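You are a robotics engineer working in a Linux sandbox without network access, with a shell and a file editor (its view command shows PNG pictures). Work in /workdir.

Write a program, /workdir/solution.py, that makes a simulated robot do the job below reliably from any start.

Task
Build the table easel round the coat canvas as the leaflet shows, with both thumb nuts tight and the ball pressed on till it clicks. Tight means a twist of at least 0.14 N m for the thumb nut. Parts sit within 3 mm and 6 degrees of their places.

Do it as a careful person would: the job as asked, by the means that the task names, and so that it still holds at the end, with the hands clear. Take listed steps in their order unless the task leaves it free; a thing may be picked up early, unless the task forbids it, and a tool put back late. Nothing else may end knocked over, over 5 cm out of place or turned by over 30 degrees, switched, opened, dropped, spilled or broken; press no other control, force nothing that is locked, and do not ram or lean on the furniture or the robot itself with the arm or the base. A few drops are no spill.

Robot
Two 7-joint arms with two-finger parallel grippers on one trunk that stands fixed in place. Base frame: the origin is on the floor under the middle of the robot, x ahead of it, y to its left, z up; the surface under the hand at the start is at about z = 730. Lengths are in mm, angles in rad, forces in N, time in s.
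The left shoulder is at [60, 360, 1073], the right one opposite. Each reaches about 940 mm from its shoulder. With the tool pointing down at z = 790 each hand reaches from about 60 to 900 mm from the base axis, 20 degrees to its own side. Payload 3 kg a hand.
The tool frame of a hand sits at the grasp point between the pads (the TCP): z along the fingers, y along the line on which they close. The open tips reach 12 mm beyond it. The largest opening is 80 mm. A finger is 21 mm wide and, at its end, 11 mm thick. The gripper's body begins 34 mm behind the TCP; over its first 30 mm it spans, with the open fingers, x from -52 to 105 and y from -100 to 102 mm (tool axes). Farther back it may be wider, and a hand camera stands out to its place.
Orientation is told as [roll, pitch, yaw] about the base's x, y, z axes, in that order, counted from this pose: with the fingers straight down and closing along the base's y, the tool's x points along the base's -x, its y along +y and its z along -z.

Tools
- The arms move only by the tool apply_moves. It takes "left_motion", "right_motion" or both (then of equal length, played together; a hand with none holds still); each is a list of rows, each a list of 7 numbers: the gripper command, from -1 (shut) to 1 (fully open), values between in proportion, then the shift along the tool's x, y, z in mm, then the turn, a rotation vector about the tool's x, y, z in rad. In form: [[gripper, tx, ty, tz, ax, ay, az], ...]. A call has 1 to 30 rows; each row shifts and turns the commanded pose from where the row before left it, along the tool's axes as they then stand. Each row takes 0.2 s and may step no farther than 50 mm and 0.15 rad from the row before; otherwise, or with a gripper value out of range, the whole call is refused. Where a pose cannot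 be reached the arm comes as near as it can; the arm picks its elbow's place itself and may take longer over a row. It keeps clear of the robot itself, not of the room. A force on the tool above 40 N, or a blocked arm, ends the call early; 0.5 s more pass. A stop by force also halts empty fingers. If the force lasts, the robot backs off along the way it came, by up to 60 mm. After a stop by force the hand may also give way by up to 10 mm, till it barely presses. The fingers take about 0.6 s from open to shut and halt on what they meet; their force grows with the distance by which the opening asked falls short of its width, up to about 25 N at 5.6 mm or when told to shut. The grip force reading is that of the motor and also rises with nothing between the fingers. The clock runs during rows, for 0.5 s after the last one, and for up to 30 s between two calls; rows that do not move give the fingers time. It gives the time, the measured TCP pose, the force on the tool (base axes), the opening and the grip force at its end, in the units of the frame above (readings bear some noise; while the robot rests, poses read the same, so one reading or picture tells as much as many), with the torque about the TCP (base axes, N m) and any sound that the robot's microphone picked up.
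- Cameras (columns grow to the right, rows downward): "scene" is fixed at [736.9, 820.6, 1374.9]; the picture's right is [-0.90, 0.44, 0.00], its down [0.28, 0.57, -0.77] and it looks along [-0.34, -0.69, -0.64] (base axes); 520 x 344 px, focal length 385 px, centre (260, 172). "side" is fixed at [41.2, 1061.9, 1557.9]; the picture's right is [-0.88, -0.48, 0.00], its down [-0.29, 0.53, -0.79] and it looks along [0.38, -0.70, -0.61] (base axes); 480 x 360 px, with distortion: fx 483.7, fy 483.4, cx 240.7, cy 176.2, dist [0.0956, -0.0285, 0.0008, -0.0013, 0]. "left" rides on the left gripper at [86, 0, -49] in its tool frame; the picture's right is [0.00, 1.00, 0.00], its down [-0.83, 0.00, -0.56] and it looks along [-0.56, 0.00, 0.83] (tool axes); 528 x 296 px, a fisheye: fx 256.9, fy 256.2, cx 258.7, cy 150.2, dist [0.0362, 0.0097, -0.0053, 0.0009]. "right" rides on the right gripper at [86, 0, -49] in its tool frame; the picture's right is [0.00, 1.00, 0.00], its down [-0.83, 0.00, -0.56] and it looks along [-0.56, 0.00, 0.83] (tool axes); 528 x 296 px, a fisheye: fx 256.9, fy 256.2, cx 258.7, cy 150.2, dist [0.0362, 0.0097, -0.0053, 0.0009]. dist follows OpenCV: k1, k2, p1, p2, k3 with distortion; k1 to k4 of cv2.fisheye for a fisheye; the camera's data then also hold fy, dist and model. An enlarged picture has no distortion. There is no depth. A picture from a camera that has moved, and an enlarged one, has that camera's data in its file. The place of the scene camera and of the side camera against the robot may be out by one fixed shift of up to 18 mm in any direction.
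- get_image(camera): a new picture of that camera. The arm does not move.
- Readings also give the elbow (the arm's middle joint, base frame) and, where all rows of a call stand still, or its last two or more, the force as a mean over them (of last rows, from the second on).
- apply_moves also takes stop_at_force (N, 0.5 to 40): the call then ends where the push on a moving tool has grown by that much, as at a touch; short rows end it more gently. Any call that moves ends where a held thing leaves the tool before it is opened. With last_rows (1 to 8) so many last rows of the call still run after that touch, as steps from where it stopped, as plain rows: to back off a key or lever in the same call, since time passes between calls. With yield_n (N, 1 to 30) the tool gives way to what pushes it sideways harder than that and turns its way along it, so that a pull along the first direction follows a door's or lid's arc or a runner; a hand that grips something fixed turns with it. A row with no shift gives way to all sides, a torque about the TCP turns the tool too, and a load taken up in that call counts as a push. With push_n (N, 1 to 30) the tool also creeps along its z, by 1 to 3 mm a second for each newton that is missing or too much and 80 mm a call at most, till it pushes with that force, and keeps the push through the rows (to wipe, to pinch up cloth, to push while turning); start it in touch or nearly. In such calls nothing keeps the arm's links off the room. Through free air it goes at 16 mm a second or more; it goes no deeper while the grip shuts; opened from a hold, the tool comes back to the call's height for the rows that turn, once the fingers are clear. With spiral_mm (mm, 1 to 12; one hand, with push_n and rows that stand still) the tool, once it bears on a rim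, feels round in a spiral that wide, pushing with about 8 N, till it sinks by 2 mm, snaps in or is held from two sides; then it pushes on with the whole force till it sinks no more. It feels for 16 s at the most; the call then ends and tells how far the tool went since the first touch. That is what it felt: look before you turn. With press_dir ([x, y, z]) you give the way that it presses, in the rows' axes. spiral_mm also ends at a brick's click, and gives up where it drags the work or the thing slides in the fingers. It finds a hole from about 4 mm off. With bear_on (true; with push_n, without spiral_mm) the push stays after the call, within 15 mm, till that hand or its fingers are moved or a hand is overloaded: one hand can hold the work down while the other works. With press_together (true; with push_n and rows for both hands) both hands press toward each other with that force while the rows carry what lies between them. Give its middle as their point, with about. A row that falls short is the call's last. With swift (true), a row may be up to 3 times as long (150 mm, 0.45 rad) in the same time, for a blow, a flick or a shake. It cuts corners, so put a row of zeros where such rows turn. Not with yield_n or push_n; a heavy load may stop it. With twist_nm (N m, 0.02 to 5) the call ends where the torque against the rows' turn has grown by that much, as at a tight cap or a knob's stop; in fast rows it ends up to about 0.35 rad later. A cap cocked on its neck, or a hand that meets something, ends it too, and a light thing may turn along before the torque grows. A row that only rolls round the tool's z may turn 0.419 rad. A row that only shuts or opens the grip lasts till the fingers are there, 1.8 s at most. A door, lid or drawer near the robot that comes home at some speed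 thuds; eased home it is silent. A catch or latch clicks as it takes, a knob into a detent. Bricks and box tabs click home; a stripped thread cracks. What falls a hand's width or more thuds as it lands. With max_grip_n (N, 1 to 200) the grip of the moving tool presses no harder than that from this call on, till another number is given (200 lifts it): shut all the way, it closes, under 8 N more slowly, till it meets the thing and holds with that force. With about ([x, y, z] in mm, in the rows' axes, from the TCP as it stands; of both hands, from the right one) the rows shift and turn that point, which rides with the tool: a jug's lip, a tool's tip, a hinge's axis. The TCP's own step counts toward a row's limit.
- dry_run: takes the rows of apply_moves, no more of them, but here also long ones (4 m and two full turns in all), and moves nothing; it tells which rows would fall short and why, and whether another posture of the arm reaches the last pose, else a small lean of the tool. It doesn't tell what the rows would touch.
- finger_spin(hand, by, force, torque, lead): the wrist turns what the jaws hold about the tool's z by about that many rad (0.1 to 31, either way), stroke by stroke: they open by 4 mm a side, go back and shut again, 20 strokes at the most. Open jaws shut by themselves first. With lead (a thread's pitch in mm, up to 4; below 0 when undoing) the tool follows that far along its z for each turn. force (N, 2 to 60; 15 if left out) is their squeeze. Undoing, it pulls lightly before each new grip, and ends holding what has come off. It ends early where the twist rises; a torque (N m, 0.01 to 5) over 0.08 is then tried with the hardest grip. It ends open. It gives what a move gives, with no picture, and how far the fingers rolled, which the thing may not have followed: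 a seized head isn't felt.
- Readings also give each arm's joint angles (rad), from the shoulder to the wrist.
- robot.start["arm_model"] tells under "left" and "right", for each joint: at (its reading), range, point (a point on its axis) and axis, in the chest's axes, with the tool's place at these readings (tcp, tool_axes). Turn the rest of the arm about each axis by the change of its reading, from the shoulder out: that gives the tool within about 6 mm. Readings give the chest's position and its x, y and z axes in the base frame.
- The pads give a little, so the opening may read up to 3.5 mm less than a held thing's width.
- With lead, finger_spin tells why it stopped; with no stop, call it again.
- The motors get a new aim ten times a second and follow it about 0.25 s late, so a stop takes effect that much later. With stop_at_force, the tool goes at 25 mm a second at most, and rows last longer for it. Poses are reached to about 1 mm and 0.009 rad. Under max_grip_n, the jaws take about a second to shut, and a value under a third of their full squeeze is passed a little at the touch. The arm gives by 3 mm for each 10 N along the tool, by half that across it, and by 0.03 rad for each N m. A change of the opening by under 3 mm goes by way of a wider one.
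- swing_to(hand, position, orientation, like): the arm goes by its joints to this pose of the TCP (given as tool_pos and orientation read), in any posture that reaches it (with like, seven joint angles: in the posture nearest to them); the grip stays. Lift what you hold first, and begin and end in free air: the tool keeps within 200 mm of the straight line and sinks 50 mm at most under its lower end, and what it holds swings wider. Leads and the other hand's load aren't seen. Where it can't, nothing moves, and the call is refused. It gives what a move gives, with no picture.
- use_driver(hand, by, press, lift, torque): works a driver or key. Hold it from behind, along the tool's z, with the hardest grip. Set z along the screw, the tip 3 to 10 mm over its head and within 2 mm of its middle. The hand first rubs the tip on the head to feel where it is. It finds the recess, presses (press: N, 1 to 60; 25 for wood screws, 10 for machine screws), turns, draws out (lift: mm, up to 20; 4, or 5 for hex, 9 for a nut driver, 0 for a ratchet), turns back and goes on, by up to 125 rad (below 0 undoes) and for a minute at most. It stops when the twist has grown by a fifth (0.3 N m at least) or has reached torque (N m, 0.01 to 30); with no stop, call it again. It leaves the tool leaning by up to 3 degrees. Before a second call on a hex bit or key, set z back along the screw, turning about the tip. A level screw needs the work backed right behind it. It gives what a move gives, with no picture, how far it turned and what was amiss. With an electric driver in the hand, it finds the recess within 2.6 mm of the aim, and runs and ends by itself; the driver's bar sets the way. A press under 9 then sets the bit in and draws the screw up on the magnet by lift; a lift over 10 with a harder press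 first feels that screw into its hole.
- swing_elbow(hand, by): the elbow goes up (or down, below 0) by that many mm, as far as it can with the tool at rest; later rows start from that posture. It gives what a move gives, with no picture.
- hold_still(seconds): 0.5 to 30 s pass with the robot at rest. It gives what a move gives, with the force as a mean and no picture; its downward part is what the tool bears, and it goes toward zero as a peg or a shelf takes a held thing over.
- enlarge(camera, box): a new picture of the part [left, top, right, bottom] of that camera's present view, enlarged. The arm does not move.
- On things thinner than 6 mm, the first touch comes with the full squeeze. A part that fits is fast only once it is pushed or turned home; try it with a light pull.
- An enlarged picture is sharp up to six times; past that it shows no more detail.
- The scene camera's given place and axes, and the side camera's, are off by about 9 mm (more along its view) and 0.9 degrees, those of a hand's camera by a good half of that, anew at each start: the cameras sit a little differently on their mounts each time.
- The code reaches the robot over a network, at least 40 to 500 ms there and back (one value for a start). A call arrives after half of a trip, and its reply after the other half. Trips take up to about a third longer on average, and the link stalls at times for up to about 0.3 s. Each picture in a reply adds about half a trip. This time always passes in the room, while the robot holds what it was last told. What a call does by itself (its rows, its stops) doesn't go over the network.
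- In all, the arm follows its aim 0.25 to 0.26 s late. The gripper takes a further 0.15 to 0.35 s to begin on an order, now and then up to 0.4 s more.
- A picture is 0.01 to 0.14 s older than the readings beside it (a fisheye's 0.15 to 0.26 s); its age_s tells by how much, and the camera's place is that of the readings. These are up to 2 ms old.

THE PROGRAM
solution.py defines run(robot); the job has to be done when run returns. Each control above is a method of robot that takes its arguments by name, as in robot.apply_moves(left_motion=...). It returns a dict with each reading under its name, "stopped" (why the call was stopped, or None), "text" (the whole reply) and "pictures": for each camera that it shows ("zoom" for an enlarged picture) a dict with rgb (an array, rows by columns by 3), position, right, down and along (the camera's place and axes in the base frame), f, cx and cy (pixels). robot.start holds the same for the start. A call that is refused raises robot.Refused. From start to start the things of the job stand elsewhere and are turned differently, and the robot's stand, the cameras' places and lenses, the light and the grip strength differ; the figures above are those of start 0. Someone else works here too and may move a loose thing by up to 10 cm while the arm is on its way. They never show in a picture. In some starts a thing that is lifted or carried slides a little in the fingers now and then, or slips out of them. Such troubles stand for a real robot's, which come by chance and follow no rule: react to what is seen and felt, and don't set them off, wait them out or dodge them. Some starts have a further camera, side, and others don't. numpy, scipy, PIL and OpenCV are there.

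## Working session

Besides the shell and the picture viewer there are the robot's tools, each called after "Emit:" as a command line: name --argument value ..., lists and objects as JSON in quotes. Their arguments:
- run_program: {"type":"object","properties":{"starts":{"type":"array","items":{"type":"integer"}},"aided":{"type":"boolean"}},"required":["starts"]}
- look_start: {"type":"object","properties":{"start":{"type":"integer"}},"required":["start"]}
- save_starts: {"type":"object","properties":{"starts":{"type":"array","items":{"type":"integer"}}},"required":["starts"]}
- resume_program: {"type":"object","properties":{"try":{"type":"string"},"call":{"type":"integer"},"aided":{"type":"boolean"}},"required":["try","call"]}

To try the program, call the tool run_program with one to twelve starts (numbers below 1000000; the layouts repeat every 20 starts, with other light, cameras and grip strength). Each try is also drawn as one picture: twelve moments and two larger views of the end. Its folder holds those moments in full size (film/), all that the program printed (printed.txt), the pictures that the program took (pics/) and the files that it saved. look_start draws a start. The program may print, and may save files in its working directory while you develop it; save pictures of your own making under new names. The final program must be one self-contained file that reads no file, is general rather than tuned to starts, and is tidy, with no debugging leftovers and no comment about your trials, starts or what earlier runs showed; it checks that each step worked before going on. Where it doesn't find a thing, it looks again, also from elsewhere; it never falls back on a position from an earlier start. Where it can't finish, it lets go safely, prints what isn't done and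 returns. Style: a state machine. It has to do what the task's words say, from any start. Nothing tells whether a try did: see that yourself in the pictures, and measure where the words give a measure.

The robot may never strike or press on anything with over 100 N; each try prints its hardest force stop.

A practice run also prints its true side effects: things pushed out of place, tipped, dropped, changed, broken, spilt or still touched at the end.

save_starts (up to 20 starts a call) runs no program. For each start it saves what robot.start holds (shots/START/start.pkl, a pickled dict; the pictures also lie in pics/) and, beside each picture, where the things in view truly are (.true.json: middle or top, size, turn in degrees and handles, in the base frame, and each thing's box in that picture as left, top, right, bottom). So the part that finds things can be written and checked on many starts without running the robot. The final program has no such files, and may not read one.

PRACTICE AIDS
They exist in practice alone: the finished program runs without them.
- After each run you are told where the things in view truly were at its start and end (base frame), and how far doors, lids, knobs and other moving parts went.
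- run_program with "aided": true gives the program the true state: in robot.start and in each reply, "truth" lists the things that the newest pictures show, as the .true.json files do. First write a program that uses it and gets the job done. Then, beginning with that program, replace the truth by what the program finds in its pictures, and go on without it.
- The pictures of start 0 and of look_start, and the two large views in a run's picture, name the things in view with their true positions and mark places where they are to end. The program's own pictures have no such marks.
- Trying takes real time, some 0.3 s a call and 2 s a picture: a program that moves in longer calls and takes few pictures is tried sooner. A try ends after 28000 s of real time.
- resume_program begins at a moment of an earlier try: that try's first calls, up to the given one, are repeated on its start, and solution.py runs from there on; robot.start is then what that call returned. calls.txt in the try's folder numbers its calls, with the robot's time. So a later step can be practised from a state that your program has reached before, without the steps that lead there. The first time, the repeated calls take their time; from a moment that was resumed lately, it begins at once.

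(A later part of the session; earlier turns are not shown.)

```bash
cd /workdir; cat src/h_grips.py
```

```text
# ---------------------------------------------------------------------------
# Choosing how to hold a part
# ---------------------------------------------------------------------------

# pose: the tool's, in the part's axes; slack: by how much the width may shrink as the part turns between the pads.
Grip = namedtuple('Grip', 'pose width cost slack', defaults=[0])

# The line on which the fingers may close, the part's width there, and points between the pads.
GRIP_SITES = {
    'upright': [(axis, 14, [(0, 0, z) for z in (85, 110, 50)]) for axis in (X, Y)],
    'mast': [(axis, width, [(0, 0, z) for z in (52, 72, 25)]) for axis, width in ((X, 10), (Y, 18))],
    'ledge': [(X, 51, [(-12.5, y, 9) for y in (12.5, -12.5, 45, -45)]),
              (Z, 16.7, [(-22, y, 8.3) for y in (25, -25)]), (Z, 12, [(2, y, 6) for y in (25, -25)])],
    'rail': [(X, 26, [(0, y, 9) for y in (0, 35, -35)]), (Z, 18, [(0, y, 9) for y in (25, -25)])],
    'clamp': [(Y, 44, [(-13, 0, 8)]), (X, 48, [(-13, 0, 8)]), (Z, 16, [(-19, y, 8) for y in (10, -10)])],
    'canvas': [(X, 16, [(0, y, 138) for y in (25, -25, 34, -34)])],
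    'drawer': [(Y, 56, [(x, 0, 12) for x in (40, 60, 95)]), (Z, 22, [(40, y, 11) for y in (26, -26)])],
    'peg': [(Y, 12.7, [(0, 0, z) for z in (31, 25, 39)]), (Y, 5.2, [(0, 0, 5)]), (Z, 39, [(0, 0, 19.5)])],
    'nut': [(Y, 23.4, [(0, 0, 9)]), (Z, 14, [(0, 0, 7)])],
    'ball': [(Y, 23.8, [(0, 0, 11.8)])],
    'pot': [(Y, 34.4, [(0, 0, 20)])],
    'brush': [(X, 10, [(0, -7, 0)])]}
# How far askew (degrees) the fingers may close on a lying part, its width that way, and the middle along it.
PINCH_SITES = {'peg': [(25, 20.6, 28.3), (45, 26, 27), (68, 39, 19.5)]}
# Where the fingertips may push a part home.
PUSH_SITES = {'upright': [(0, 0, 166)], 'peg': [(0, 0, 39)], 'ledge': [(2, 0, 12)], 'mast': [(0, 0, 98)],
              'rail': [(0, y, 18) for y in (20, -20)], 'clamp': [(-8, y, 16) for y in (20, -20)],
              'ball': [(0, 0, 23.7)], 'drawer': [(-14, 0, 11)], 'pot': [(0, y, 30) for y in (16, -16)]}
HOPELESS = 30.0            # the cost of what cannot be done
STROKE = 60.0              # how far the open hand comes straight up to a part


def symmetries(kind):
    """The turns that leave a part looking and fitting the same."""
    count = 36 if kind == 'brush' else 24 if kind in ROUND else 2 if kind in ('upright', 'mast', 'rail') else 1
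    return np.array([turn(2 * np.pi * i / count * ROUND.get(kind, Z)) for i in range(count)])


def stands_clear(kind, pose, opening, outs):
    """Whether the hand at a pose misses a part that is shifted by each of outs, in tool axes."""
    cloud = SHAPES[kind].cloud
    cloud = apply(inv(pose), cloud[::1 + len(cloud) // 1200])
    return all(box_distance(cloud + out, *hand_boxes(round(opening))).min() > 1.5 for out in outs)


@functools.lru_cache(maxsize=None)
def grips(kind):
    """All ways to hold a part in which the hand touches it with the pads alone."""
    found = []
    for closing, width, points in GRIP_SITES[kind]:
        straight = X if closing is Z else -Z
        flips = (1,) if len(symmetries(kind)) > 1 and closing is not Z else (1, -1)
        tilts = range(-30, 31, 10) if kind in ROUND and closing is Z else range(-180, 180, 10)
        for point, depth, tilt, flip in itertools.product(points, (11, 7.5, 4.7, 3), tilts, flips):
            approach = rot(tilt * DEG * closing) @ straight
            square = approach if kind == 'ball' else rot(round(tilt / 90) * np.pi / 2 * closing) @ straight
            slant = np.linalg.norm(np.cross(approach, square))
            corner = FINGER_TIP * (approach @ square) + FINGER_HALF * slant
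            pose = tool_frame(point + (depth - corner) * square, approach, flip * closing)
            if stands_clear(kind, pose, width + 6, (0 * Z, 20 * Z)):
                lever = np.linalg.norm(point - SHAPES[kind].centre)
                found.append(Grip(pose, width, 0.012 * lever + 0.003 * (11 - depth) ** 3 + 0.3 * slant))
    return found


@functools.lru_cache(maxsize=None)
def pinches(kind):
    """Rough grips, good enough to take a part out of a tight corner and set it aside."""
    found = []
    for (skew, width, middle), side, tilt, depth, flip in itertools.product(
            PINCH_SITES.get(kind, ()), (1, -1), np.arange(-50, 51, 10) * DEG, (4.7, 3), (1, -1)):
        closing = rot(side * skew * DEG * X) @ Y
        corner = FINGER_TIP * np.cos(tilt) + FINGER_HALF * abs(np.sin(tilt))
        pose = tool_frame((depth - corner, 0, middle), rot(tilt * closing) @ X, flip * closing)
        if stands_clear(kind, pose, width + 6, (0 * Z, 20 * Z)):
            found.append(Grip(pose, width, 3 + skew / 40 + 0.003 * (11 - depth) ** 3, width - GRIP_SITES[kind][0][1]))
    return found


@functools.lru_cache(maxsize=None)
def pokes(kind):
    """Poses in which the shut fingers' tips, or an edge of them, bear on a part to push it home."""
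    found, inward = [], X if kind == 'drawer' else -Z
    spins = (0,) if kind in ROUND else range(0, 360, 30)
    tilts = (0,) if kind == 'ball' else range(-70, 71, 10)
    for point, spin, tilt in itertools.product(PUSH_SITES.get(kind, ()), spins, tilts):
        closing = rot(spin * DEG * inward) @ Y
        pose = tool_frame(point, rot(tilt * DEG * closing) @ inward, closing)
        local = inward @ pose[:3, :3]
        pose = pose @ frame((-FINGER_HALF * np.sign(local[0].round(3)), 0, -FINGER_TIP))
        if stands_clear(kind, pose, 0, (2.5 * local, 12 * local)):
            found.append(Grip(pose, 0.0, 0.5 * abs(local[0])))
    return found


# One arm's use of a grip at a place: the cost so far, the tool's pose there, how wide the fingers
# open, at which pose of the way they let go, the use that this one follows, and the arm's posture.
Option = namedtuple('Option', 'cost arm grip tool opening stop before posture', defaults=[None] * 5)


def fresh_options(arms, choices):
    return [Option(grip.cost, arm, grip) for arm in arms for grip in choices]


def cheapest_first(options):
    return sorted(options, key=lambda option: option.cost)


class Berth:
    """A place where a part is taken or left.

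    way lists the part's poses from that place outward, and it may be let go at any of the first
    `stops` of them. spares are the gaps that the open fingers may leave round it, the widest first.
    Where the other hand is to watch, a hand had better come from its own side.
    """

    def __init__(self, world, rig, part, way, spares, stops=1, watched=False):
        self.space = Space(world, rig.arms[0], but=[part], alone=True, around=(way[0][:3, 3], 330 + part.shape.radius))
        self.way, self.spares, self.stops, self.watched = np.array(way), spares, stops, watched
        self.turns = symmetries(part.kind)
        self.rated = {}

    def room(self, poses, opening):
        """The least clearance of the hand along some poses, told up to 8 mm."""
        free = min(8, self.space.height(poses[0], opening) + 3)
        for pose in poses:
            if free > 1.2:
                free = min(free, self.space.hand(pose, opening, 8))
        return free

    def rate(self, hold, width):
        """The cost of cramped room for a hold, how wide to open the fingers, and where."""
        key = hold.tobytes(), width
        if key not in self.rated:
            best, carried, closed = (np.inf, None, None), self.way @ hold, 8
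            for stop in reversed(range(self.stops)):
                closed = min(closed, self.room(carried[stop:None if stop == self.stops - 1 else stop + 1], width))
                stroke = [carried[stop] @ frame(-out * Z) for out in (0, 14, 34, STROKE)]
                for spare in self.spares if closed > 1.2 else ():
                    free = min(closed, self.room(stroke, width + spare))
                    cost = ((8 - free) / 5) ** 2 + 0.05 * (self.spares[0] - spare) + 0.3 * stop
                    if free > 1.2 and cost < best[0]:
                        best = cost, min(width + spare, 80), stop
                    if free == closed:
                        break
            self.rated[key] = best
        return self.rated[key]

    def usable(self, grip):
        """The grip under those turns of the part that keep the hand above the table."""
        holds = self.turns @ grip.pose
        tools = self.way[self.stops - 1] @ holds
        return holds[(tools[:, 2, 2] < 0.3) & (self.space.height(tools, grip.width + self.spares[-1]) > 1.2)]

    def strains(self, arm, holds):
        """How hard each of some holds is on an arm, and its postures at both ends of the way."""
        tools = self.way[0] @ holds
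        near, strains = arm.chain.solve(tools)
        far, able = near.copy(), np.isfinite(strains)
        if able.any():
            far[able], more = arm.chain.solve(self.way[-1] @ holds[able], near[able])
            back = arm.chain.solve(tools[able] @ frame(-STROKE * Z), near[able])[1]
            strains[able] = np.max([strains[able], more, back], 0)
        strains += 2.5 * self.watched * np.maximum(tools[:, :3, 2] @ arm.outward, 0) ** 2
        strains += 0.004 * np.maximum(-tools[:, :3, 3] @ arm.outward - 80, 0)
        for snag in arm.snags:
            strains += 1.2 * (np.linalg.norm((tools - snag)[:, :3] * (1, 1, 1, 0.01), axis=(1, 2)) < 0.5)
        return strains, near, far

    def extend(self, options, most=None):
        """The options, or the cheapest of them, carried on to this place as far as they can be."""
        usable = ((option, self.usable(option.grip)) for option in cheapest_first(options))
        usable = list(itertools.islice(((option, holds) for option, holds in usable if len(holds)), most))
        found = []
        for arm in dict.fromkeys(option.arm for option, _ in usable):
            own = [(option, holds) for option, holds in usable if option.arm is arm]
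            stack, end = np.concatenate([holds for _, holds in own]), 0
            strains, near, far = self.strains(arm, stack)
            for option, holds in own:
                best, limit, end = None, option.cost + 7, end + len(holds)
                for i in end - len(holds) + np.argsort(strains[end - len(holds):end]):
                    if option.cost + strains[i] > limit - 0.1:
                        break
                    cost, opening, stop = self.rate(stack[i], option.grip.width)
                    cost += option.cost + strains[i]
                    if cost < limit:
                        free = min(30, *(self.space.links(q, arm) for q in (near[i], far[i])))
                        cost += ((30 - free) / 13) ** 2 if free > 6 else np.inf
                    if cost < limit:
                        limit = cost
                        best = Option(cost, arm, option.grip, self.way[0] @ stack[i], opening, stop, option, near[i])
                found += [best] if best else []
        return cheapest_first(found)


def table_berth(world, rig, part, pose):
    """The berth of a part that lies about. A round one is turned till the fingers can close on it level."""
    if part.kind in ROUND:
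        axis, closing, up = ROUND[part.kind], GRIP_SITES[part.kind][0][0], pose[2, :3]
        pose = pose @ turn(np.arctan2(-up @ closing, up @ np.cross(axis, closing)) * axis)
    return Berth(world, rig, part, [shifted(pose, lift * Z) for lift in (0, 15, 35, 60)], (16, 11, 7))


def plan_takes(world, rig, part, rough=False):
    """The ways to pick a part up, the cheapest first. A thin bar may be taken askew: it rolls as the fingers shut."""
    options, found = fresh_options(rig.arms, grips(part.kind) + rough * pinches(part.kind)), []
    for skew in (0, 11, 22) if part.kind in ('mast', 'upright') else (0,):
        for sign in {np.sign(skew), -np.sign(skew)} if not found or found[0].cost > 2 else ():
            berth = table_berth(world, rig, part, part.pose @ turn(sign * skew * DEG * Z))
            found = cheapest_first(found + [take._replace(cost=take.cost + 0.1 * skew) for take in berth.extend(options)])
    return found


def awkwardness(world, rig, part):
    return min([take.cost for take in plan_takes(world, rig, part)] + [HOPELESS])


# ---------------------------------------------------------------------------
# Changing the grip: from hand to hand, or by way of the table
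# ---------------------------------------------------------------------------

PASSING_SPARE = 12.0
# The directions that may point up when a part is put down, each with a cost.
STEADY_RESTS = {**{kind: [(ups[0], 0)] for kind, ups in RESTS.items()}, 'canvas': [(Z, 0)],
                'upright': [(Y, 0), (X, 0)], 'mast': [(X, 0), (Y, 0.2)], 'rail': [(Z, 0), (X, 0.5)],
                'peg': [(X, 0), (Z, 5)], 'nut': [(Z, 0), (-Z, 0.5)]}
SETTLING = ('nut', 'rail', 'peg')                      # these settle if they are let go at a slant


def hands_apart(poses, opening, other_opening):
    """The gap between a hand and another at each of some poses in its axes."""
    (middles, halves), (others, other_halves) = hand_boxes(round(opening)), hand_boxes(round(other_opening))
    theirs = poses[:, :3, :3].transpose(0, 2, 1)
    crossed = unit(np.cross(np.eye(3)[:, None], theirs[:, None]).reshape(-1, 9, 3))
    axes = np.concatenate([np.broadcast_to(np.eye(3), theirs.shape), theirs, crossed], 1).transpose(0, 2, 1)
    centres = (others @ theirs + poses[:, None, :3, 3]) @ axes
    extents = (halves @ np.abs(axes))[:, :, None] + (other_halves @ np.abs(theirs @ axes))[:, None]
    return (np.abs((middles @ axes)[:, :, None] - centres[:, None]) - extents).max(3).min((1, 2))


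def plan_hand_over(kind, holds, leaves):
    """Ways for the other hand to take over a held part, the cheapest first; tool is its pose in the giver's axes."""
    pairs = [(hold, leave) for hold in holds[:60] for leave in [x for x in leaves if x.arm is not hold.arm][:80]]
    if not pairs:
        return []
    turns = symmetries(kind)
    poses = np.concatenate([inv(hold.grip.pose) @ turns @ leave.grip.pose for hold, leave in pairs])
    costs = np.repeat([hold.cost + leave.cost for hold, leave in pairs], len(turns)) + 0.6 * (1 + poses[:, 2, 2])
    widths = np.repeat([(hold.grip.width, leave.grip.width) for hold, leave in pairs], len(turns), 0)
    order, found = np.array([i for i in np.argsort(costs) if poses[i, 2, 2] < 0.2][:20000]), []
    for chunk in np.split(order, range(400, len(order), 400)):
        if not len(chunk) or (len(found) > 8 and costs[chunk[0]] > cheapest_first(found)[0].cost):
            break
        for giving, taking in np.unique(widths[chunk], axis=0):
            these = chunk[(widths[chunk] == (giving, taking)).all(1)]
            free = np.minimum(hands_apart(poses[these], giving, taking) + 1.5, 8)
            these, free = these[free > 2.7], free[free > 2.7]
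            for back in (frame(-out * Z) for out in (0, 15, 40) if len(these)):
                free = np.minimum(free, hands_apart(poses[these] @ back, giving, taking + PASSING_SPARE))
                free = np.minimum(free, hands_apart(inv(back) @ poses[these], giving + PASSING_SPARE, taking))
            for i, room in zip(these[free > 2.5], free[free > 2.5]):
                hold, leave = pairs[i // len(turns)]
                found.append(Option(costs[i] + ((8 - room) / 5) ** 2, leave.arm, leave.grip, poses[i],
                                    leave.grip.width + PASSING_SPARE, 0, hold))
    return cheapest_first(found)


def meetings(world, giver, passing):
    """Poses for the giving hand, low over the table, that leave both arms at ease; the best first."""
    taker, wrists = giver.rig.other(giver), unit(Z - passing.tool[:3, 2])
    spots = np.array(list(itertools.product((400, 470, 540, 610), range(-240, 241, 120), (930, 1020, 1130))), float)
    spots = spots[world.on_table(spots - 30 * X)]
    space = Space(world, giver, alone=True)
    room = space.tree.query(spots, distance_upper_bound=170)[0]
    spots = spots[np.argsort(np.abs(spots - (470, 0, 930)) @ (1, 0.6, 1) + 8 * (170 - np.minimum(room, 170)))[:8]]
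    turns = [rot(yaw * Z) @ rot(roll * DEG * Y) @ swing(wrists, -giver.outward)
             for yaw in (0, -0.5, 0.5) for roll in range(0, 360, 15)]
    poses = np.array([frame(spot, R) for spot in spots for R in turns])
    (mine, strains), (theirs, more) = giver.chain.solve(poses), taker.chain.solve(poses @ passing.tool)
    costs = strains + more + 0.003 * (poses[:, 2, 3] - 930)
    for i in np.argsort(costs)[:60]:
        hands = [(poses[i], giver, mine[i]), (poses[i] @ passing.tool, taker, theirs[i])]
        if costs[i] < 6 and all(min(space.links(q, arm), space.height(pose, 80), space.hand(pose, 80),
                                    space.hand(pose @ frame(-STROKE * Z), 80)) > 25 for pose, arm, q in hands):
            yield poses[i]


def free_spots(world, arms, part):
    """Up to three places on the table with room round them, well within some arms' reach and not before the box."""
    radius, box = part.shape.radius, next(thing for thing in world.things if thing.kind == 'box')
    xs, ys = (np.arange(low + 70 + radius, high - 70 - radius, 20) for low, high in TABLE.T)
    spots = apply(world.mat.pose, list(itertools.product(xs, ys, [0])))
    spots[:, 2] = world.floor(spots)
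    cloud = Space(world, arms[0], but=[part], alone=True).cloud
    low, tall = (cKDTree(points[:, :2]).query(spots[:, :2])[0]
                 for points in (cloud, cloud[cloud[:, 2] > world.mat.pose[2, 3] + 30]))
    reach = np.max([np.linalg.norm((spots - arm.chain.points[1])[:, :2], axis=1) for arm in arms], 0)
    merit = (np.minimum(low - radius, 120 if part.kind == 'canvas' else 45) + 0.35 * np.minimum(tall, 190)
             + (spots[:, 2] - TABLE_HEIGHT) - 0.25 * np.maximum(np.abs(reach - 520) - 70, 0)
             - 0.04 * np.abs(spots[:, 1]) - 30 * (np.abs(spots[:, 1] - box.centre[1]) < 100 + radius))
    merit[low < radius + 4] = -np.inf
    for _ in range(3):
        if np.isfinite(merit.max()):
            yield spots[merit.argmax()]
            merit[np.linalg.norm(spots - spots[merit.argmax()], axis=1) < 130] = -np.inf


def resting(kind, up, yaw, spot, slant=0.0):
    """The pose of a part that lies on a spot with one of its directions up, or is held just over it at a slant."""
    shape = SHAPES[kind]
    pose = frame(R=rot(yaw * Z) @ swing(up, Z) @ rot(slant * Y)) @ frame(-shape.centre)
    return shifted(pose, spot + (3 * bool(slant) - apply(pose, shape.vertices)[:, 2].min()) * Z)


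def plan_stopover(world, rig, part, holds, leaves):
    """Ways to put a held part down where it can be taken anew, the cheapest first."""
    found, kind = [], part.kind
    spots = list(free_spots(world, [holds[0].arm, (leaves[0] if leaves[0].tool is not None else holds[0]).arm], part))

    @functools.lru_cache(maxsize=None)
    def onward(spot, up, yaw):
        berth = table_berth(world, rig, part, resting(kind, up, yaw, spot))
        return min([option.cost for option in berth.extend(leaves, 10)], default=7)

    for slant in (0, 0.42, -0.42) if kind in SETTLING else (0,):
        for spot, (up, cost) in itertools.product(spots, STEADY_RESTS[kind]):
            alike = kind in ROUND and abs(up @ ROUND[kind]) > 0.99
            yaws = (0, -0.5, 0.5) if kind == 'canvas' else (0,) if alike and not slant else np.arange(8) * np.pi / 4
            cost += 1.5 * bool(slant)
            for yaw in yaws if not found or holds[0].cost + cost + leaves[0].cost < found[0].cost - 0.3 else ():
                for put in table_berth(world, rig, part, resting(kind, up, yaw, spot, slant)).extend(holds, 8)[:1]:
                    if not found or put.cost + cost + leaves[0].cost < found[0].cost:
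                        total = put.cost + cost + onward(tuple(spot), tuple(up), yaw * (not alike))
                        found = cheapest_first([*found, put._replace(cost=total)])
    return found


Route = namedtuple('Route', 'cost by option')          # by: 'direct', 'hand_over', 'stopover' or None


def plan_route(world, rig, part, holds, berth):
    """The best way to go on toward a berth from any of some holds on a part; with no berth, to set it aside."""
    direct = berth.extend(holds) if berth else []
    routes = [Route(HOPELESS, None, None), *[Route(option.cost, 'direct', option) for option in direct[:1]]]
    if holds and (not direct or direct[0].cost > holds[0].cost + 4.5):
        leaves = fresh_options(rig.arms, grips(part.kind))
        leaves = berth.extend(leaves) if berth else cheapest_first(leaves)
        if leaves:
            routes += [Route(option.cost + 2.5, 'stopover', option)
                       for option in plan_stopover(world, rig, part, holds, leaves)[:1]]
        if leaves and berth:
            routes += [Route(option.cost + 3.5, 'hand_over', option)
                       for option in plan_hand_over(part.kind, holds, leaves)[:8]
                       if next(meetings(world, option.before.arm, option), None) is not None][:1]
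    return min(routes, key=lambda route: route.cost)


def hindrance(world, points, movable, cost, plan):
    """The thing near some points whose removal lets plan find a clearly cheaper route, or None."""
    tree = cKDTree(points)
    distances = {thing: tree.query(apply(thing.pose, thing.shape.cloud))[0].min() - thing.centre[2] + points[:, 2].min()
                 for thing in movable}
    near = sorted((thing for thing in movable if distances[thing] < 130), key=distances.get)[:3]
    for gone in [[thing] for thing in near] + [near] * (len(near) > 1):
        if plan(world.without(*gone)).cost < cost - 3.5:
            return gone[0]
    return None
```

```bash
cd /workdir; cat src/e_world.py src/g_scout.py
```

```text
# ---------------------------------------------------------------------------
# What stands where, and how an arm gets about between it
# ---------------------------------------------------------------------------

TABLE_HEIGHT = 730.0
FAR = 40.0                 # clearances are not told apart beyond this
ALOOF = 80.0               # the further room that an arm is left for fine work
HAND_BALLS = [(0, -60, -75), (0, 60, -75), (70, 0, -70), (0, 0, -25)]


class Thing:
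    """Something in the room, with its best known pose."""

    def __init__(self, kind, pose):
        self.kind, self.pose = kind, pose
        self.built_in = kind in ('mat', 'room', 'leaflet', 'box')

    @property
    def shape(self):
        return SHAPES[self.kind]

    @property
    def centre(self):
        return apply(self.pose, self.shape.centre)


class World:
    """The table with all that has been found on it."""

    def __init__(self, things=(), mat=None):
        self.things, self.mat = list(things), mat

    def without(self, *things):
        return World([thing for thing in self.things if thing not in things], self.mat)

    def floor(self, points):
        """The height of the mat or the table under the points."""
        points = np.asarray(points, float)
        if not self.mat:
            return np.full(points.shape[:-1], TABLE_HEIGHT + MAT_THICKNESS)
        off_mat = (np.abs(apply(inv(self.mat.pose), points)[..., :2]) > MAT_HALF).any(-1)
        return self.mat.pose[2, 3] - MAT_THICKNESS * off_mat

    def lift(self, shape, pose):
        """How high a thing is over the mat or the table."""
        points = apply(pose, shape.cloud)
        return (points[:, 2] - self.floor(points)).min()

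    def on_table(self, points):
        local = apply(inv(self.mat.pose), points)[..., :2]
        return ((local > TABLE[0] + 2) & (local < TABLE[1] - 2)).all(-1)

    def add(self, kind, pose):
        self.things.append(Thing(kind, pose))
        return self.things[-1]

    def loose(self):
        return [thing for thing in self.things if not thing.built_in]

    def solids(self, *but):
        return [(thing.shape, thing.pose) for thing in self.things if thing not in but]

    def standing(self):
        return [thing for thing in self.things if thing.kind not in ('mat', 'room')]

    def screens(self, *but):
        """The solids that hide or explain parts of a picture."""
        return [(thing.shape, thing.pose) for thing in self.standing() if thing not in but]


class Space:
    """What one arm has to keep clear of: the things and the other arm.

    The other arm's links are left a wide berth, as the robot demands, and so is its hand at any poses ahead of it:
    close by, its moves are less true.
    """

    def __init__(self, world, arm, but=(), ahead=(), alone=False, around=None):
        self.world, self.arm = world, arm
        other = arm.rig.other(arm)
        solids = world.solids(arm.held, *but)
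        self.balls, self.radii = np.zeros((0, 3)), np.zeros(0)
        if not alone:
            solids += [(hand_shape(round(other.opening)), pose) for pose in (other.pose, *ahead)]
            postures = [other.q, *(other.chain.solve(np.array(ahead), other.q)[0] if ahead else ())]
            balls = [*map(other.chain.links, postures), *[(apply(T, HAND_BALLS), np.full(4, 50.0)) for T in ahead]]
            self.balls, self.radii = map(np.concatenate, zip(*balls))
            self.radii = self.radii + ALOOF
        self.cloud = np.vstack([np.zeros((1, 3))] + [apply(T, shape.cloud) for shape, T in solids])
        self.tree = cKDTree(self.cloud, balanced_tree=False)
        if around:
            self.cloud = self.cloud[np.linalg.norm(self.cloud - around[0], axis=1) < around[1]]

    def height(self, poses, opening):
        """How far the hand's lowest point is over the table, for one pose or many."""
        corners = box_corners(*hand_boxes(round(opening))).reshape(-1, 3)
        corners = corners @ np.swapaxes(poses[..., :3, :3], -1, -2) + poses[..., None, :3, 3]
        return (corners[..., 2] - self.world.floor(corners)).min(-1)

    def hand(self, pose, opening, far=FAR):
        """The hand's distance from all but the table."""
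        boxes, back = hand_boxes(round(opening)), inv(pose)
        x, y, z = near = (back[:3, :3] @ self.cloud.T + back[:3, 3:]).astype(np.float32)
        slab = (np.abs(x) < 44 + far) & (np.abs(y) < 102 + far) | (np.abs(x - 29) < 81 + far) & (np.abs(y) < 18 + far)
        fingers = (np.abs(x) < FINGER_HALF + far) & (np.abs(y) < opening / 2 + 25 + far) & (z < FINGER_TIP + far)
        near = near[:, (z > -152 - far) & (slab & (z < far - 35) | fingers)]
        return min(box_distance(near.T, *boxes).min(initial=far),
                   (box_distance(apply(back, self.balls), *boxes) - self.radii).min(initial=far))

    def load(self, shape, pose):
        """A carried part's distance from other things, and its height over the table."""
        points = apply(pose, shape.cloud[::1 + len(shape.cloud) // 250])
        distance = min(self.tree.query(points, distance_upper_bound=FAR)[0].min(), FAR)
        return distance, (points[:, 2] - self.world.floor(points)).min()

    def links(self, q, arm):
        """An arm's distance from everything."""
        balls, radii = arm.chain.links(q)
        apart = np.linalg.norm(balls[:, None] - self.balls, axis=2) - radii[:, None] - self.radii
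        return min((self.tree.query(balls, distance_upper_bound=120)[0] - radii).min(), apart.min(initial=FAR),
                   (balls[:, 2] - radii - self.world.floor(balls)).min())

    def room(self, pose, q):
        """Distance from things and height over the table, of the arm as it is loaded now."""
        arm = self.arm
        room = np.array([min(self.hand(pose, arm.opening), self.links(q, arm)), self.height(pose, arm.opening)])
        if arm.held:
            room = np.minimum(room, self.load(arm.held.shape, pose @ inv(arm.grasp)))
        return room


def joint_path(arm, postures):
    """Tool poses and postures, close together, along straight moves of the joints."""
    chain, steps = arm.chain, [postures[0]]
    for a, b in zip(postures, postures[1:]):
        probe = chain.forward(np.linspace(a, b, 9))[0]
        size = max(max(d / 38, angle / 0.125) for d, angle in map(gap, probe, probe[1:]))
        steps += list(np.linspace(a, b, int(8 * size) + 2)[1:])
    return chain.forward(np.array(steps))[0], steps


def legs(arm, a, b):
    """Postures from a on to b, between which the tool's way is nearly straight."""
    points = arm.chain.forward(np.linspace(a, b, 9))[0][:, :3, 3]
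    bulge = np.linalg.norm(points - np.linspace(points[0], points[-1], 9), axis=1).max()
    if bulge < 110 and points[:, 2].min() > points[[0, -1], 2].min() - 25 and np.abs(b - a).max() < 1.9:
        return [b]
    return legs(arm, a, (a + b) / 2) + legs(arm, (a + b) / 2, b)


def routes(arm, goal):
    """Lists of poses to go by on the way to goal, the plainest first."""
    start, shoulder = arm.pose, arm.chain.points[1]
    yield []

    def raised(pose, height, inward=0.0):
        offset = inward * unit((shoulder - pose[:3, 3]) * (1, 1, 0))
        return shifted(pose, offset + max(height - pose[2, 3], 0) * Z)

    low, high = sorted((start[2, 3], goal[2, 3]))
    heights = sorted({high, high + 50, *(h for h in (900, 980, 1060, 1130, 1200) if h > high + 80)})
    for height in heights:
        yield [raised(start, height), raised(goal, height)]
        for inward in (90, 200):
            yield [raised(start, height, inward), raised(goal, height, inward)]
    for height, back in itertools.product(heights[1:], (60, 130)):
        out, into = start @ frame(-back * Z), goal @ frame(-back * Z)
        yield [out, raised(out, height, back), raised(into, height, back), into]
    rest = rest_pose(arm)
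    for lift in (0, 60, 140):
        yield [shifted(start, lift * Z), rest, shifted(goal, lift * Z)]


def rest_pose(arm):
    return frame((340, 0, TABLE_HEIGHT + 420) + 450 * arm.outward, TOOL_DOWN)


def grow_way(arm, first, last, clear):
    """A clear way between two postures, from two trees of moves that grow toward each other; or None."""
    rng, chain = np.random.default_rng(len(arm.snags)), arm.chain
    ends = chain.forward(np.array([first, last]))[0]
    poses = [shifted(between(*ends, rng.uniform()), rng.normal((-50, 0, 130), 120))
             @ turn(rng.normal(0, (0.25, 0.25, 0.7))) for _ in range(250)]
    samples, strains = chain.solve(np.array(poses))
    trees = [[[first]], [[last]]]                      # each holds the ways from its root

    def reach(tree, target):
        way = min(tree, key=lambda way: np.linalg.norm((way[-1] - target) * (2, 2, 1.5, 1.5, 0.7, 0.7, 0.5)))
        poses, steps = joint_path(arm, [way[-1], target])
        passed = list(itertools.takewhile(lambda step: clear(*step), zip(poses[1:], steps[1:])))
        if passed:
            tree.append([*way, passed[-1][1]])
        return tree[-1] if passed else way

    for i, sample in enumerate(samples[strains < 3]):
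        one = reach(trees[i % 2], sample)
        other = reach(trees[1 - i % 2], one[-1])
        if np.allclose(one[-1], other[-1]):
            return (one + other[-2::-1])[::1 if i % 2 == 0 else -1]
    return None


def plan_travel(world, arm, goal, like=None, hard=False):
    """The postures to go by on a clear way to goal, or None. If hard, a winding way will do."""
    space = Space(world, arm)
    (last,), (strain,) = arm.chain.solve(goal, like)
    if np.isinf(strain):
        return None
    ends = [(pose, space.room(pose, q)) for pose, q in ((arm.pose, arm.q), (goal, last))]

    def clear(pose, q, wanted=(14, 45)):
        for end, room in ends:
            wanted = np.minimum(wanted, room - 2 + 0.2 * max(gap(end, pose)[0] - 20, 0))
        return (space.room(pose, q) >= wanted).all()

    def open_way(postures, wanted=(14, 45)):
        poses, steps = joint_path(arm, postures)
        return all(clear(poses[i], steps[i], wanted) for i in np.argsort(np.arange(len(poses)) % 4, kind='stable'))

    def plain_ways():
        for route in routes(arm, goal):
            starts = [arm.q if 2 * i < len(route) else last for i in range(len(route))]
            postures, strains = arm.chain.solve(np.array(route), np.array(starts)) if route else ((), [0])
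            if max(strains) < strain + 3:
                yield [arm.q, *postures, last]

    way = next((way for wanted in ((30, 65), (14, 45)) for way in plain_ways() if open_way(way, wanted)), None)
    if not way and hard:
        way = grow_way(arm, arm.q, last, clear)
        for i in reversed(range(1, len(way or ()) - 1)):
            if open_way([way[i - 1], way[i + 1]]):
                del way[i]
    return way and [q for a, b in zip(way, way[1:]) for q in legs(arm, a, b)]


def take_leg(arm, pose, posture, halvings=2):
    """Go by the joints to a posture; a leg that the robot refuses is taken in halves."""
    try:
        arm.swing(pose, posture)
    except Refusal:
        if halvings:
            middle = (arm.q + posture) / 2
            take_leg(arm, arm.chain.forward(middle)[0][0], middle, halvings - 1)
            take_leg(arm, pose, posture, halvings - 1)
        elif np.abs(posture - arm.q).max() < 0.5:
            arm.move(*joint_path(arm, [arm.q, posture])[0][1:-1], pose, pace=12)
        else:
            raise


def travel(world, arm, goal, like=None, way=None):
    """Take the hand to a pose through free air, in a posture near to like if that is given."""
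    distance, angle = gap(arm.pose, goal)
    if distance < 2 and angle < 0.015:
        return
    way = way or plan_travel(world, arm, goal, like, hard=True)
    if not way:
        raise Trouble(f'the {arm.side} arm finds no clear way')
    for posture in way[:-1]:
        if np.abs(posture - arm.q).max() > 0.05:
            take_leg(arm, arm.chain.forward(posture)[0][0], posture)
    take_leg(arm, goal, way[-1])


def try_travel(world, arm, goal, like=None):
    """Tells whether there was a plain way to a pose, and the robot took it."""
    way = plan_travel(world, arm, goal, like)
    try:
        if way:
            travel(world, arm, goal, way=way)
    except Refusal:
        return False
    return bool(way)


def park(world, arm):
    travel(world, arm, rest_pose(arm))


@functools.lru_cache(maxsize=None)
def view_stations(elevations):
    """Camera poses at unit distance that look at the origin."""
    stations = []
    for elevation, azimuth, roll in itertools.product(elevations, range(0, 360, 24), (-35, 0, 35)):
        a, e = azimuth * DEG, elevation * DEG
        along = np.array([np.cos(a) * np.cos(e), np.sin(a) * np.cos(e), -np.sin(e)])
        aside = np.clip((elevation - 56) * 0.4, -5, 12) * DEG
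        stations.append(tool_frame(-along, along, Z) @ turn(roll * DEG * Z) @ turn(-aside * X))
    return np.array(stations)


def go_and_see(world, arm, points, distance, dislike, but=(), ahead=(), elevations=(84, 68, 54, 41, 29)):
    """Take the hand's camera to where it sees the points well; tells whether it got there.

    dislike gives a cost for each direction from the points to the camera.
    """
    middle, stations = points.mean(0), view_stations(elevations)
    space, screens = Space(world, arm, ahead=ahead), [*world.solids(*but), *arm.rig.other(arm).outline()]
    good = []
    for stretch in (1.0, 1.4, 1.9, 2.5):
        if len(good) > 3 and 1.2 * (stretch - 1) > sorted(good, key=lambda entry: entry[0])[1][0] - 0.2:
            break
        cameras = stations.copy()
        cameras[:, :3, 3] = middle + distance * stretch * stations[:, :3, 3]
        poses = cameras @ inv(MOUNT @ arm.camera.offset)
        postures, strains = arm.chain.solve(poses)
        costs = strains + dislike(stations[:, :3, 3]) + 1.2 * (stretch - 1) + 0.12 * np.abs(postures - arm.q).max(1)
        for i in np.argsort(costs):
            if np.isinf(costs[i]) or (len(good) > 5 and costs[i] > sorted(cost for cost, _ in good)[3]):
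                break
            if (space.room(poses[i], postures[i]) > (28, 55)).all():
                good.append((costs[i] + 6 * screened(cameras[i, :3, 3], points, screens).mean(), poses[i]))
    return any(try_travel(world, arm, pose) for _, pose in sorted(good, key=lambda entry: entry[0])[:10])
# ---------------------------------------------------------------------------
# Looking about with the hands' cameras
# ---------------------------------------------------------------------------

LOOSE = ('upright', 'upright', 'peg', 'peg', 'ledge', 'rail', 'nut', 'nut', 'mast', 'clamp', 'ball',
         'drawer', 'pot', 'brush')
CANVAS_STAND = frame((130, -275, 0))                   # on the mat
# Where the cameras stand over the mat, for each hand.
STATIONS = (((-240, 170), (-10, 170), (-130, -40)), ((-240, -300), (-10, -310), (-130, -140)))


def direction(azimuth, elevation):
    """From a thing toward a viewer; azimuth 0 is the robot's side of it (degrees)."""
    a, e = azimuth * DEG, elevation * DEG
    return np.array([-np.cos(a) * np.cos(e), np.sin(a) * np.cos(e), np.sin(e)])


def outline_points(thing):
    return apply(thing.pose, thing.shape.cloud[::1 + len(thing.shape.cloud) // 40])


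class Scout:
    """Finds the things on the table and keeps their poses up to date."""

    def __init__(self, rig, world):
        self.rig, self.world = rig, world
        self.box = None
        self.sweeps = 0

    def take_turn(self, arm):
        """Send the other arm out of the way."""
        park(self.world, self.rig.other(arm))
        return arm

    def nearer_arm(self, point):
        return min(self.rig.arms, key=lambda arm: np.linalg.norm(arm.chain.points[1] - point))

    def first_look(self):
        """Find the mat from high up."""
        world, views = self.world, []
        for arm in self.rig.arms:
            arm.move(shifted(arm.pose, 60 * Z), pace=20)
        for ahead, aside in ((400, 260), (500, 340), (300, 200)):
            for arm in self.rig.arms[::-1]:
                travel(world, arm, frame((ahead, 0, TABLE_HEIGHT + 500) + aside * arm.outward, TOOL_DOWN)
                       @ turn(0.1 * Y))
            for arm, y in itertools.product(self.rig.arms, (-260, 260)):
                views.append(arm.picture(arm.pose[:3, 3] * (1, 1, 0) + (220, y, TABLE_HEIGHT), 900))
            pose = find_mat(views)
            if pose is not None:
                world.mat = world.add('mat', pose)
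                world.add('room', pose)
                return views
        raise Trouble('the work mat is not in sight')

    def sweep(self):
        """Pictures of the whole table, from other places each time."""
        views, phase = [], 2.4 * self.sweeps
        stray = 70 * min(self.sweeps, 1) * np.array([np.cos(phase), np.sin(phase)])
        self.sweeps += 1
        for arm, stations in zip(self.rig.arms, STATIONS):
            self.take_turn(arm)
            for station in stations:
                pose = frame(apply(self.world.mat.pose, (*(station + stray), 400)) + 86 * X, TOOL_DOWN) @ turn(0.12 * Y)
                inward = unit((arm.chain.points[1] - pose[:3, 3]) * (1, 1, 0))
                choices = [shifted(pose, d * inward) for d in range(0, 400, 15)]
                pose = choices[np.argmin(np.maximum(arm.chain.solve(np.array(choices))[1], 1.0))]
                if try_travel(self.world, arm, pose):
                    views += [arm.picture(pose[:3, 3] + (50, y, -400), 470) for y in (-170, 170)]
        return views

    def table_area(self):
        return apply(self.world.mat.pose, (70, -110, 0)), (300, 560)

    def find_prints(self, views):
        """Set out the room, the leaflet and the canvas anew round the mat; tells whether they were seen."""
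        world, mat = self.world, self.world.mat.pose
        canvas = self.find_canvas(views, mat @ CANVAS_STAND)
        if canvas is None:
            return False
        world.things = [thing for thing in world.things if thing.kind not in ('room', 'leaflet', 'canvas')]
        world.add('room', mat)
        world.add('leaflet', find_print('leaflet', views, mat @ frame((240, 0, -MAT_THICKNESS)), (72, 150, 21))[1])
        world.add('canvas', canvas)
        return True

    @staticmethod
    def find_canvas(views, expected):
        for reach in ((6, 6, 0), (126, 126, 45)):
            score, pose = find_print('canvas', views, expected, reach)
            if score > 0.5:
                return pose
        return None

    def box_views(self, arm):
        """Pictures of the box from all round, which tell how the camera sits on the hand."""
        views = []
        for azimuth, elevation, distance in ((-60, 50, 270), (-75, 30, 180), (0, 30, 270), (0, 55, 160), (75, 30, 180),
                                             (60, 50, 270), (0, 84, 270)):
            wish = direction(azimuth, elevation)
            if go_and_see(self.world, arm, outline_points(self.box), distance,
                          lambda directions: 3 * np.linalg.norm(directions - wish, axis=1), but=[self.box]):
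                views.append(arm.picture(self.box.centre, 290))
        return views

    def survey(self):
        """Find everything, and calibrate the cameras on it."""
        world = self.world
        first, views = self.first_look(), []
        for _ in range(3):
            views += self.sweep()
            calibrate([world.mat], views, (16, 12, 10, 8, 6, 4, 3, 2))
            for view in first:
                view.correct()
            found = self.find_prints(views + first) and find_parts(
                world, ['box'], views + first, world.screens(), *self.table_area())
            note('fixed', p6(world.mat.pose), found and len(found), len(views))  # dev
            if found:
                break
            snap('fixed', views + first, [(SHAPES['mat'], world.mat.pose)])  # dev
        else:
            raise Trouble('the box or the canvas is not in sight')
        self.box = world.add('box', level(found[0][1]))
        for arm in self.rig.arms[::-1]:
            views += self.box_views(self.take_turn(arm))
        calibrate([world.mat, self.box], views, (10, 8, 6, 5, 4, 3, 3, 2, 2, 1.5))
        self.find_prints(views)
        self.add_found(views, *self.table_area())
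        sturdy = [part for part in world.loose() if MATERIAL.get(part.kind) == 'beech']
        calibrate([world.mat, self.box, *sturdy], views, (3, 2, 2, 1.5, 1, 1))
        self.search_blind_spots(views)

    def missing(self):
        return list((Counter(LOOSE) - Counter(thing.kind for thing in self.world.things)).elements())

    def add_found(self, views, middle, half):
        for kind, pose in find_parts(self.world, self.missing(), views, self.world.screens(), middle, half):
            self.world.add(kind, pose)

    def search_blind_spots(self, views):
        """While parts are missing, look at the places that the views show worst."""
        world, (middle, half) = self.world, self.table_area()
        spots = middle + [(x, y, 0) for x in range(-half[0], half[0], 20) for y in range(-half[1], half[1], 20)]
        reach = np.min([np.linalg.norm(spots - arm.chain.points[1], axis=1) for arm in self.rig.arms], 0)
        spots = spots[world.on_table(spots) & (reach < 900)] + 6 * Z
        spots = spots[~screened(middle + 1e5 * Z, spots, self.world.screens())]
        shown = np.linalg.norm(spots - self.box.centre, axis=1) / 400
        for _ in range(4):
            if not self.missing():
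                return
            for view in views:
                seen = view.contains(view.project(spots), 10) & ~view.hidden(spots, self.world.screens())
                shown += seen * unit(view.eye - spots)[:, 2] ** 2
            patch = np.linalg.norm(spots - spots[shown.argmin()], axis=1) < 80
            shown[patch] += 1.5
            views = self.look_round(spots[patch], 300, 260)
            self.add_found(views, spots[patch].mean(0), (130, 130))

    def look_round(self, points, size, distance, but=()):
        """Two pictures of some points, from well separated directions if the hand gets there."""
        views, middle = [], points.mean(0)
        arm = self.take_turn(self.nearer_arm(middle))

        def dislike(directions):
            cost = 0.4 * np.abs(directions[:, 2] - (0.9 if views else 0.62))
            return cost + sum(5 * np.maximum(directions @ unit(view.eye - middle) - 0.62, 0) for view in views)

        for _ in range(2):
            if go_and_see(self.world, arm, points, distance, dislike, but, elevations=(84, 68, 54, 41)):
                views.append(arm.picture(middle, size))
        return views

    def inspect(self, part):
        """Look closely at a loose part and renew its pose; gives the views, or None if it is gone."""
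        radius = part.shape.radius
        views = self.look_round(outline_points(part), 2 * radius + 50, max(170, 2.6 * radius), [part])
        if part.kind == 'canvas':
            pose = self.find_canvas(views, part.pose)
            found = [] if pose is None else [('canvas', pose)]
        else:
            kinds = ['peg', 'nut'] if MATERIAL[part.kind] == 'brass' else [part.kind]
            others = self.world.screens(part)
            found = [(kind, lay_flat(self.world, kind, pose, views, others)) for kind, pose in
                     find_parts(self.world, kinds, views, others, part.centre, (radius + 30,) * 2, part)]
        if not found:
            return None
        before = part.centre
        part.kind, part.pose = found[0]
        for near in self.world.loose():
            if 0 < np.linalg.norm(near.centre - part.centre) < radius + near.shape.radius + 30:
                near.pose = fit(near.shape, near.pose, views, (3, 2, 1.5, 1), (1.5, 1.5, 0.3, 0.003, 0.003, 0.02),
                                self.world.screens(near))
        return views if np.linalg.norm(part.centre - before) < 15 else self.inspect(part)

    def take_stock(self):
        """Forget where the loose parts were, and find them all anew."""
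        views = self.sweep()
        self.world.things = [thing for thing in self.world.things if thing.built_in or thing.kind == 'canvas']
        self.add_found(views, *self.table_area())
        self.search_blind_spots(views)

    def look_for(self, part):
        """Forget where a part was, and search round that place."""
        self.world.things.remove(part)
        middle = np.r_[part.centre[:2], self.world.floor(part.centre)]
        patch = middle + [(x, y, 10) for x in range(-90, 91, 45) for y in range(-90, 91, 45)]
        self.add_found(self.look_round(patch, 420, 330), middle, (190, 190))

    def find_box(self):
        """The box's pose, searched for round its last place."""
        middle = self.box.pose[:3, 3]
        patch = middle + [(x, y, 30) for x in (-130, 0, 130) for y in (-130, 0, 130)]
        views = self.look_round(patch, 560, 420, self.world.standing())
        others = [(part.shape, part.pose) for part in self.world.loose()]
        for _, pose in find_parts(self.world, ['box'], views, others, middle, (220, 220), self.box):
            return level(shifted(pose, (middle[2] - pose[2, 3]) * Z))
        raise Trouble('the box is not in sight')

    def find(self, kind, near):
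        """A loose part of a kind, freshly seen, with the views of it."""
        swept = False
        for _ in range(6):
            parts = [part for part in self.world.loose() if part.kind == kind]
            if parts:
                part = min(parts, key=lambda part: np.linalg.norm(part.centre - near))
                views = self.inspect(part)
                if not views:
                    self.look_for(part)
                elif part.kind == kind:
                    return part, views
            elif not swept:
                swept = True
                self.take_stock()
        raise Trouble(f'no {kind} is in sight')
```

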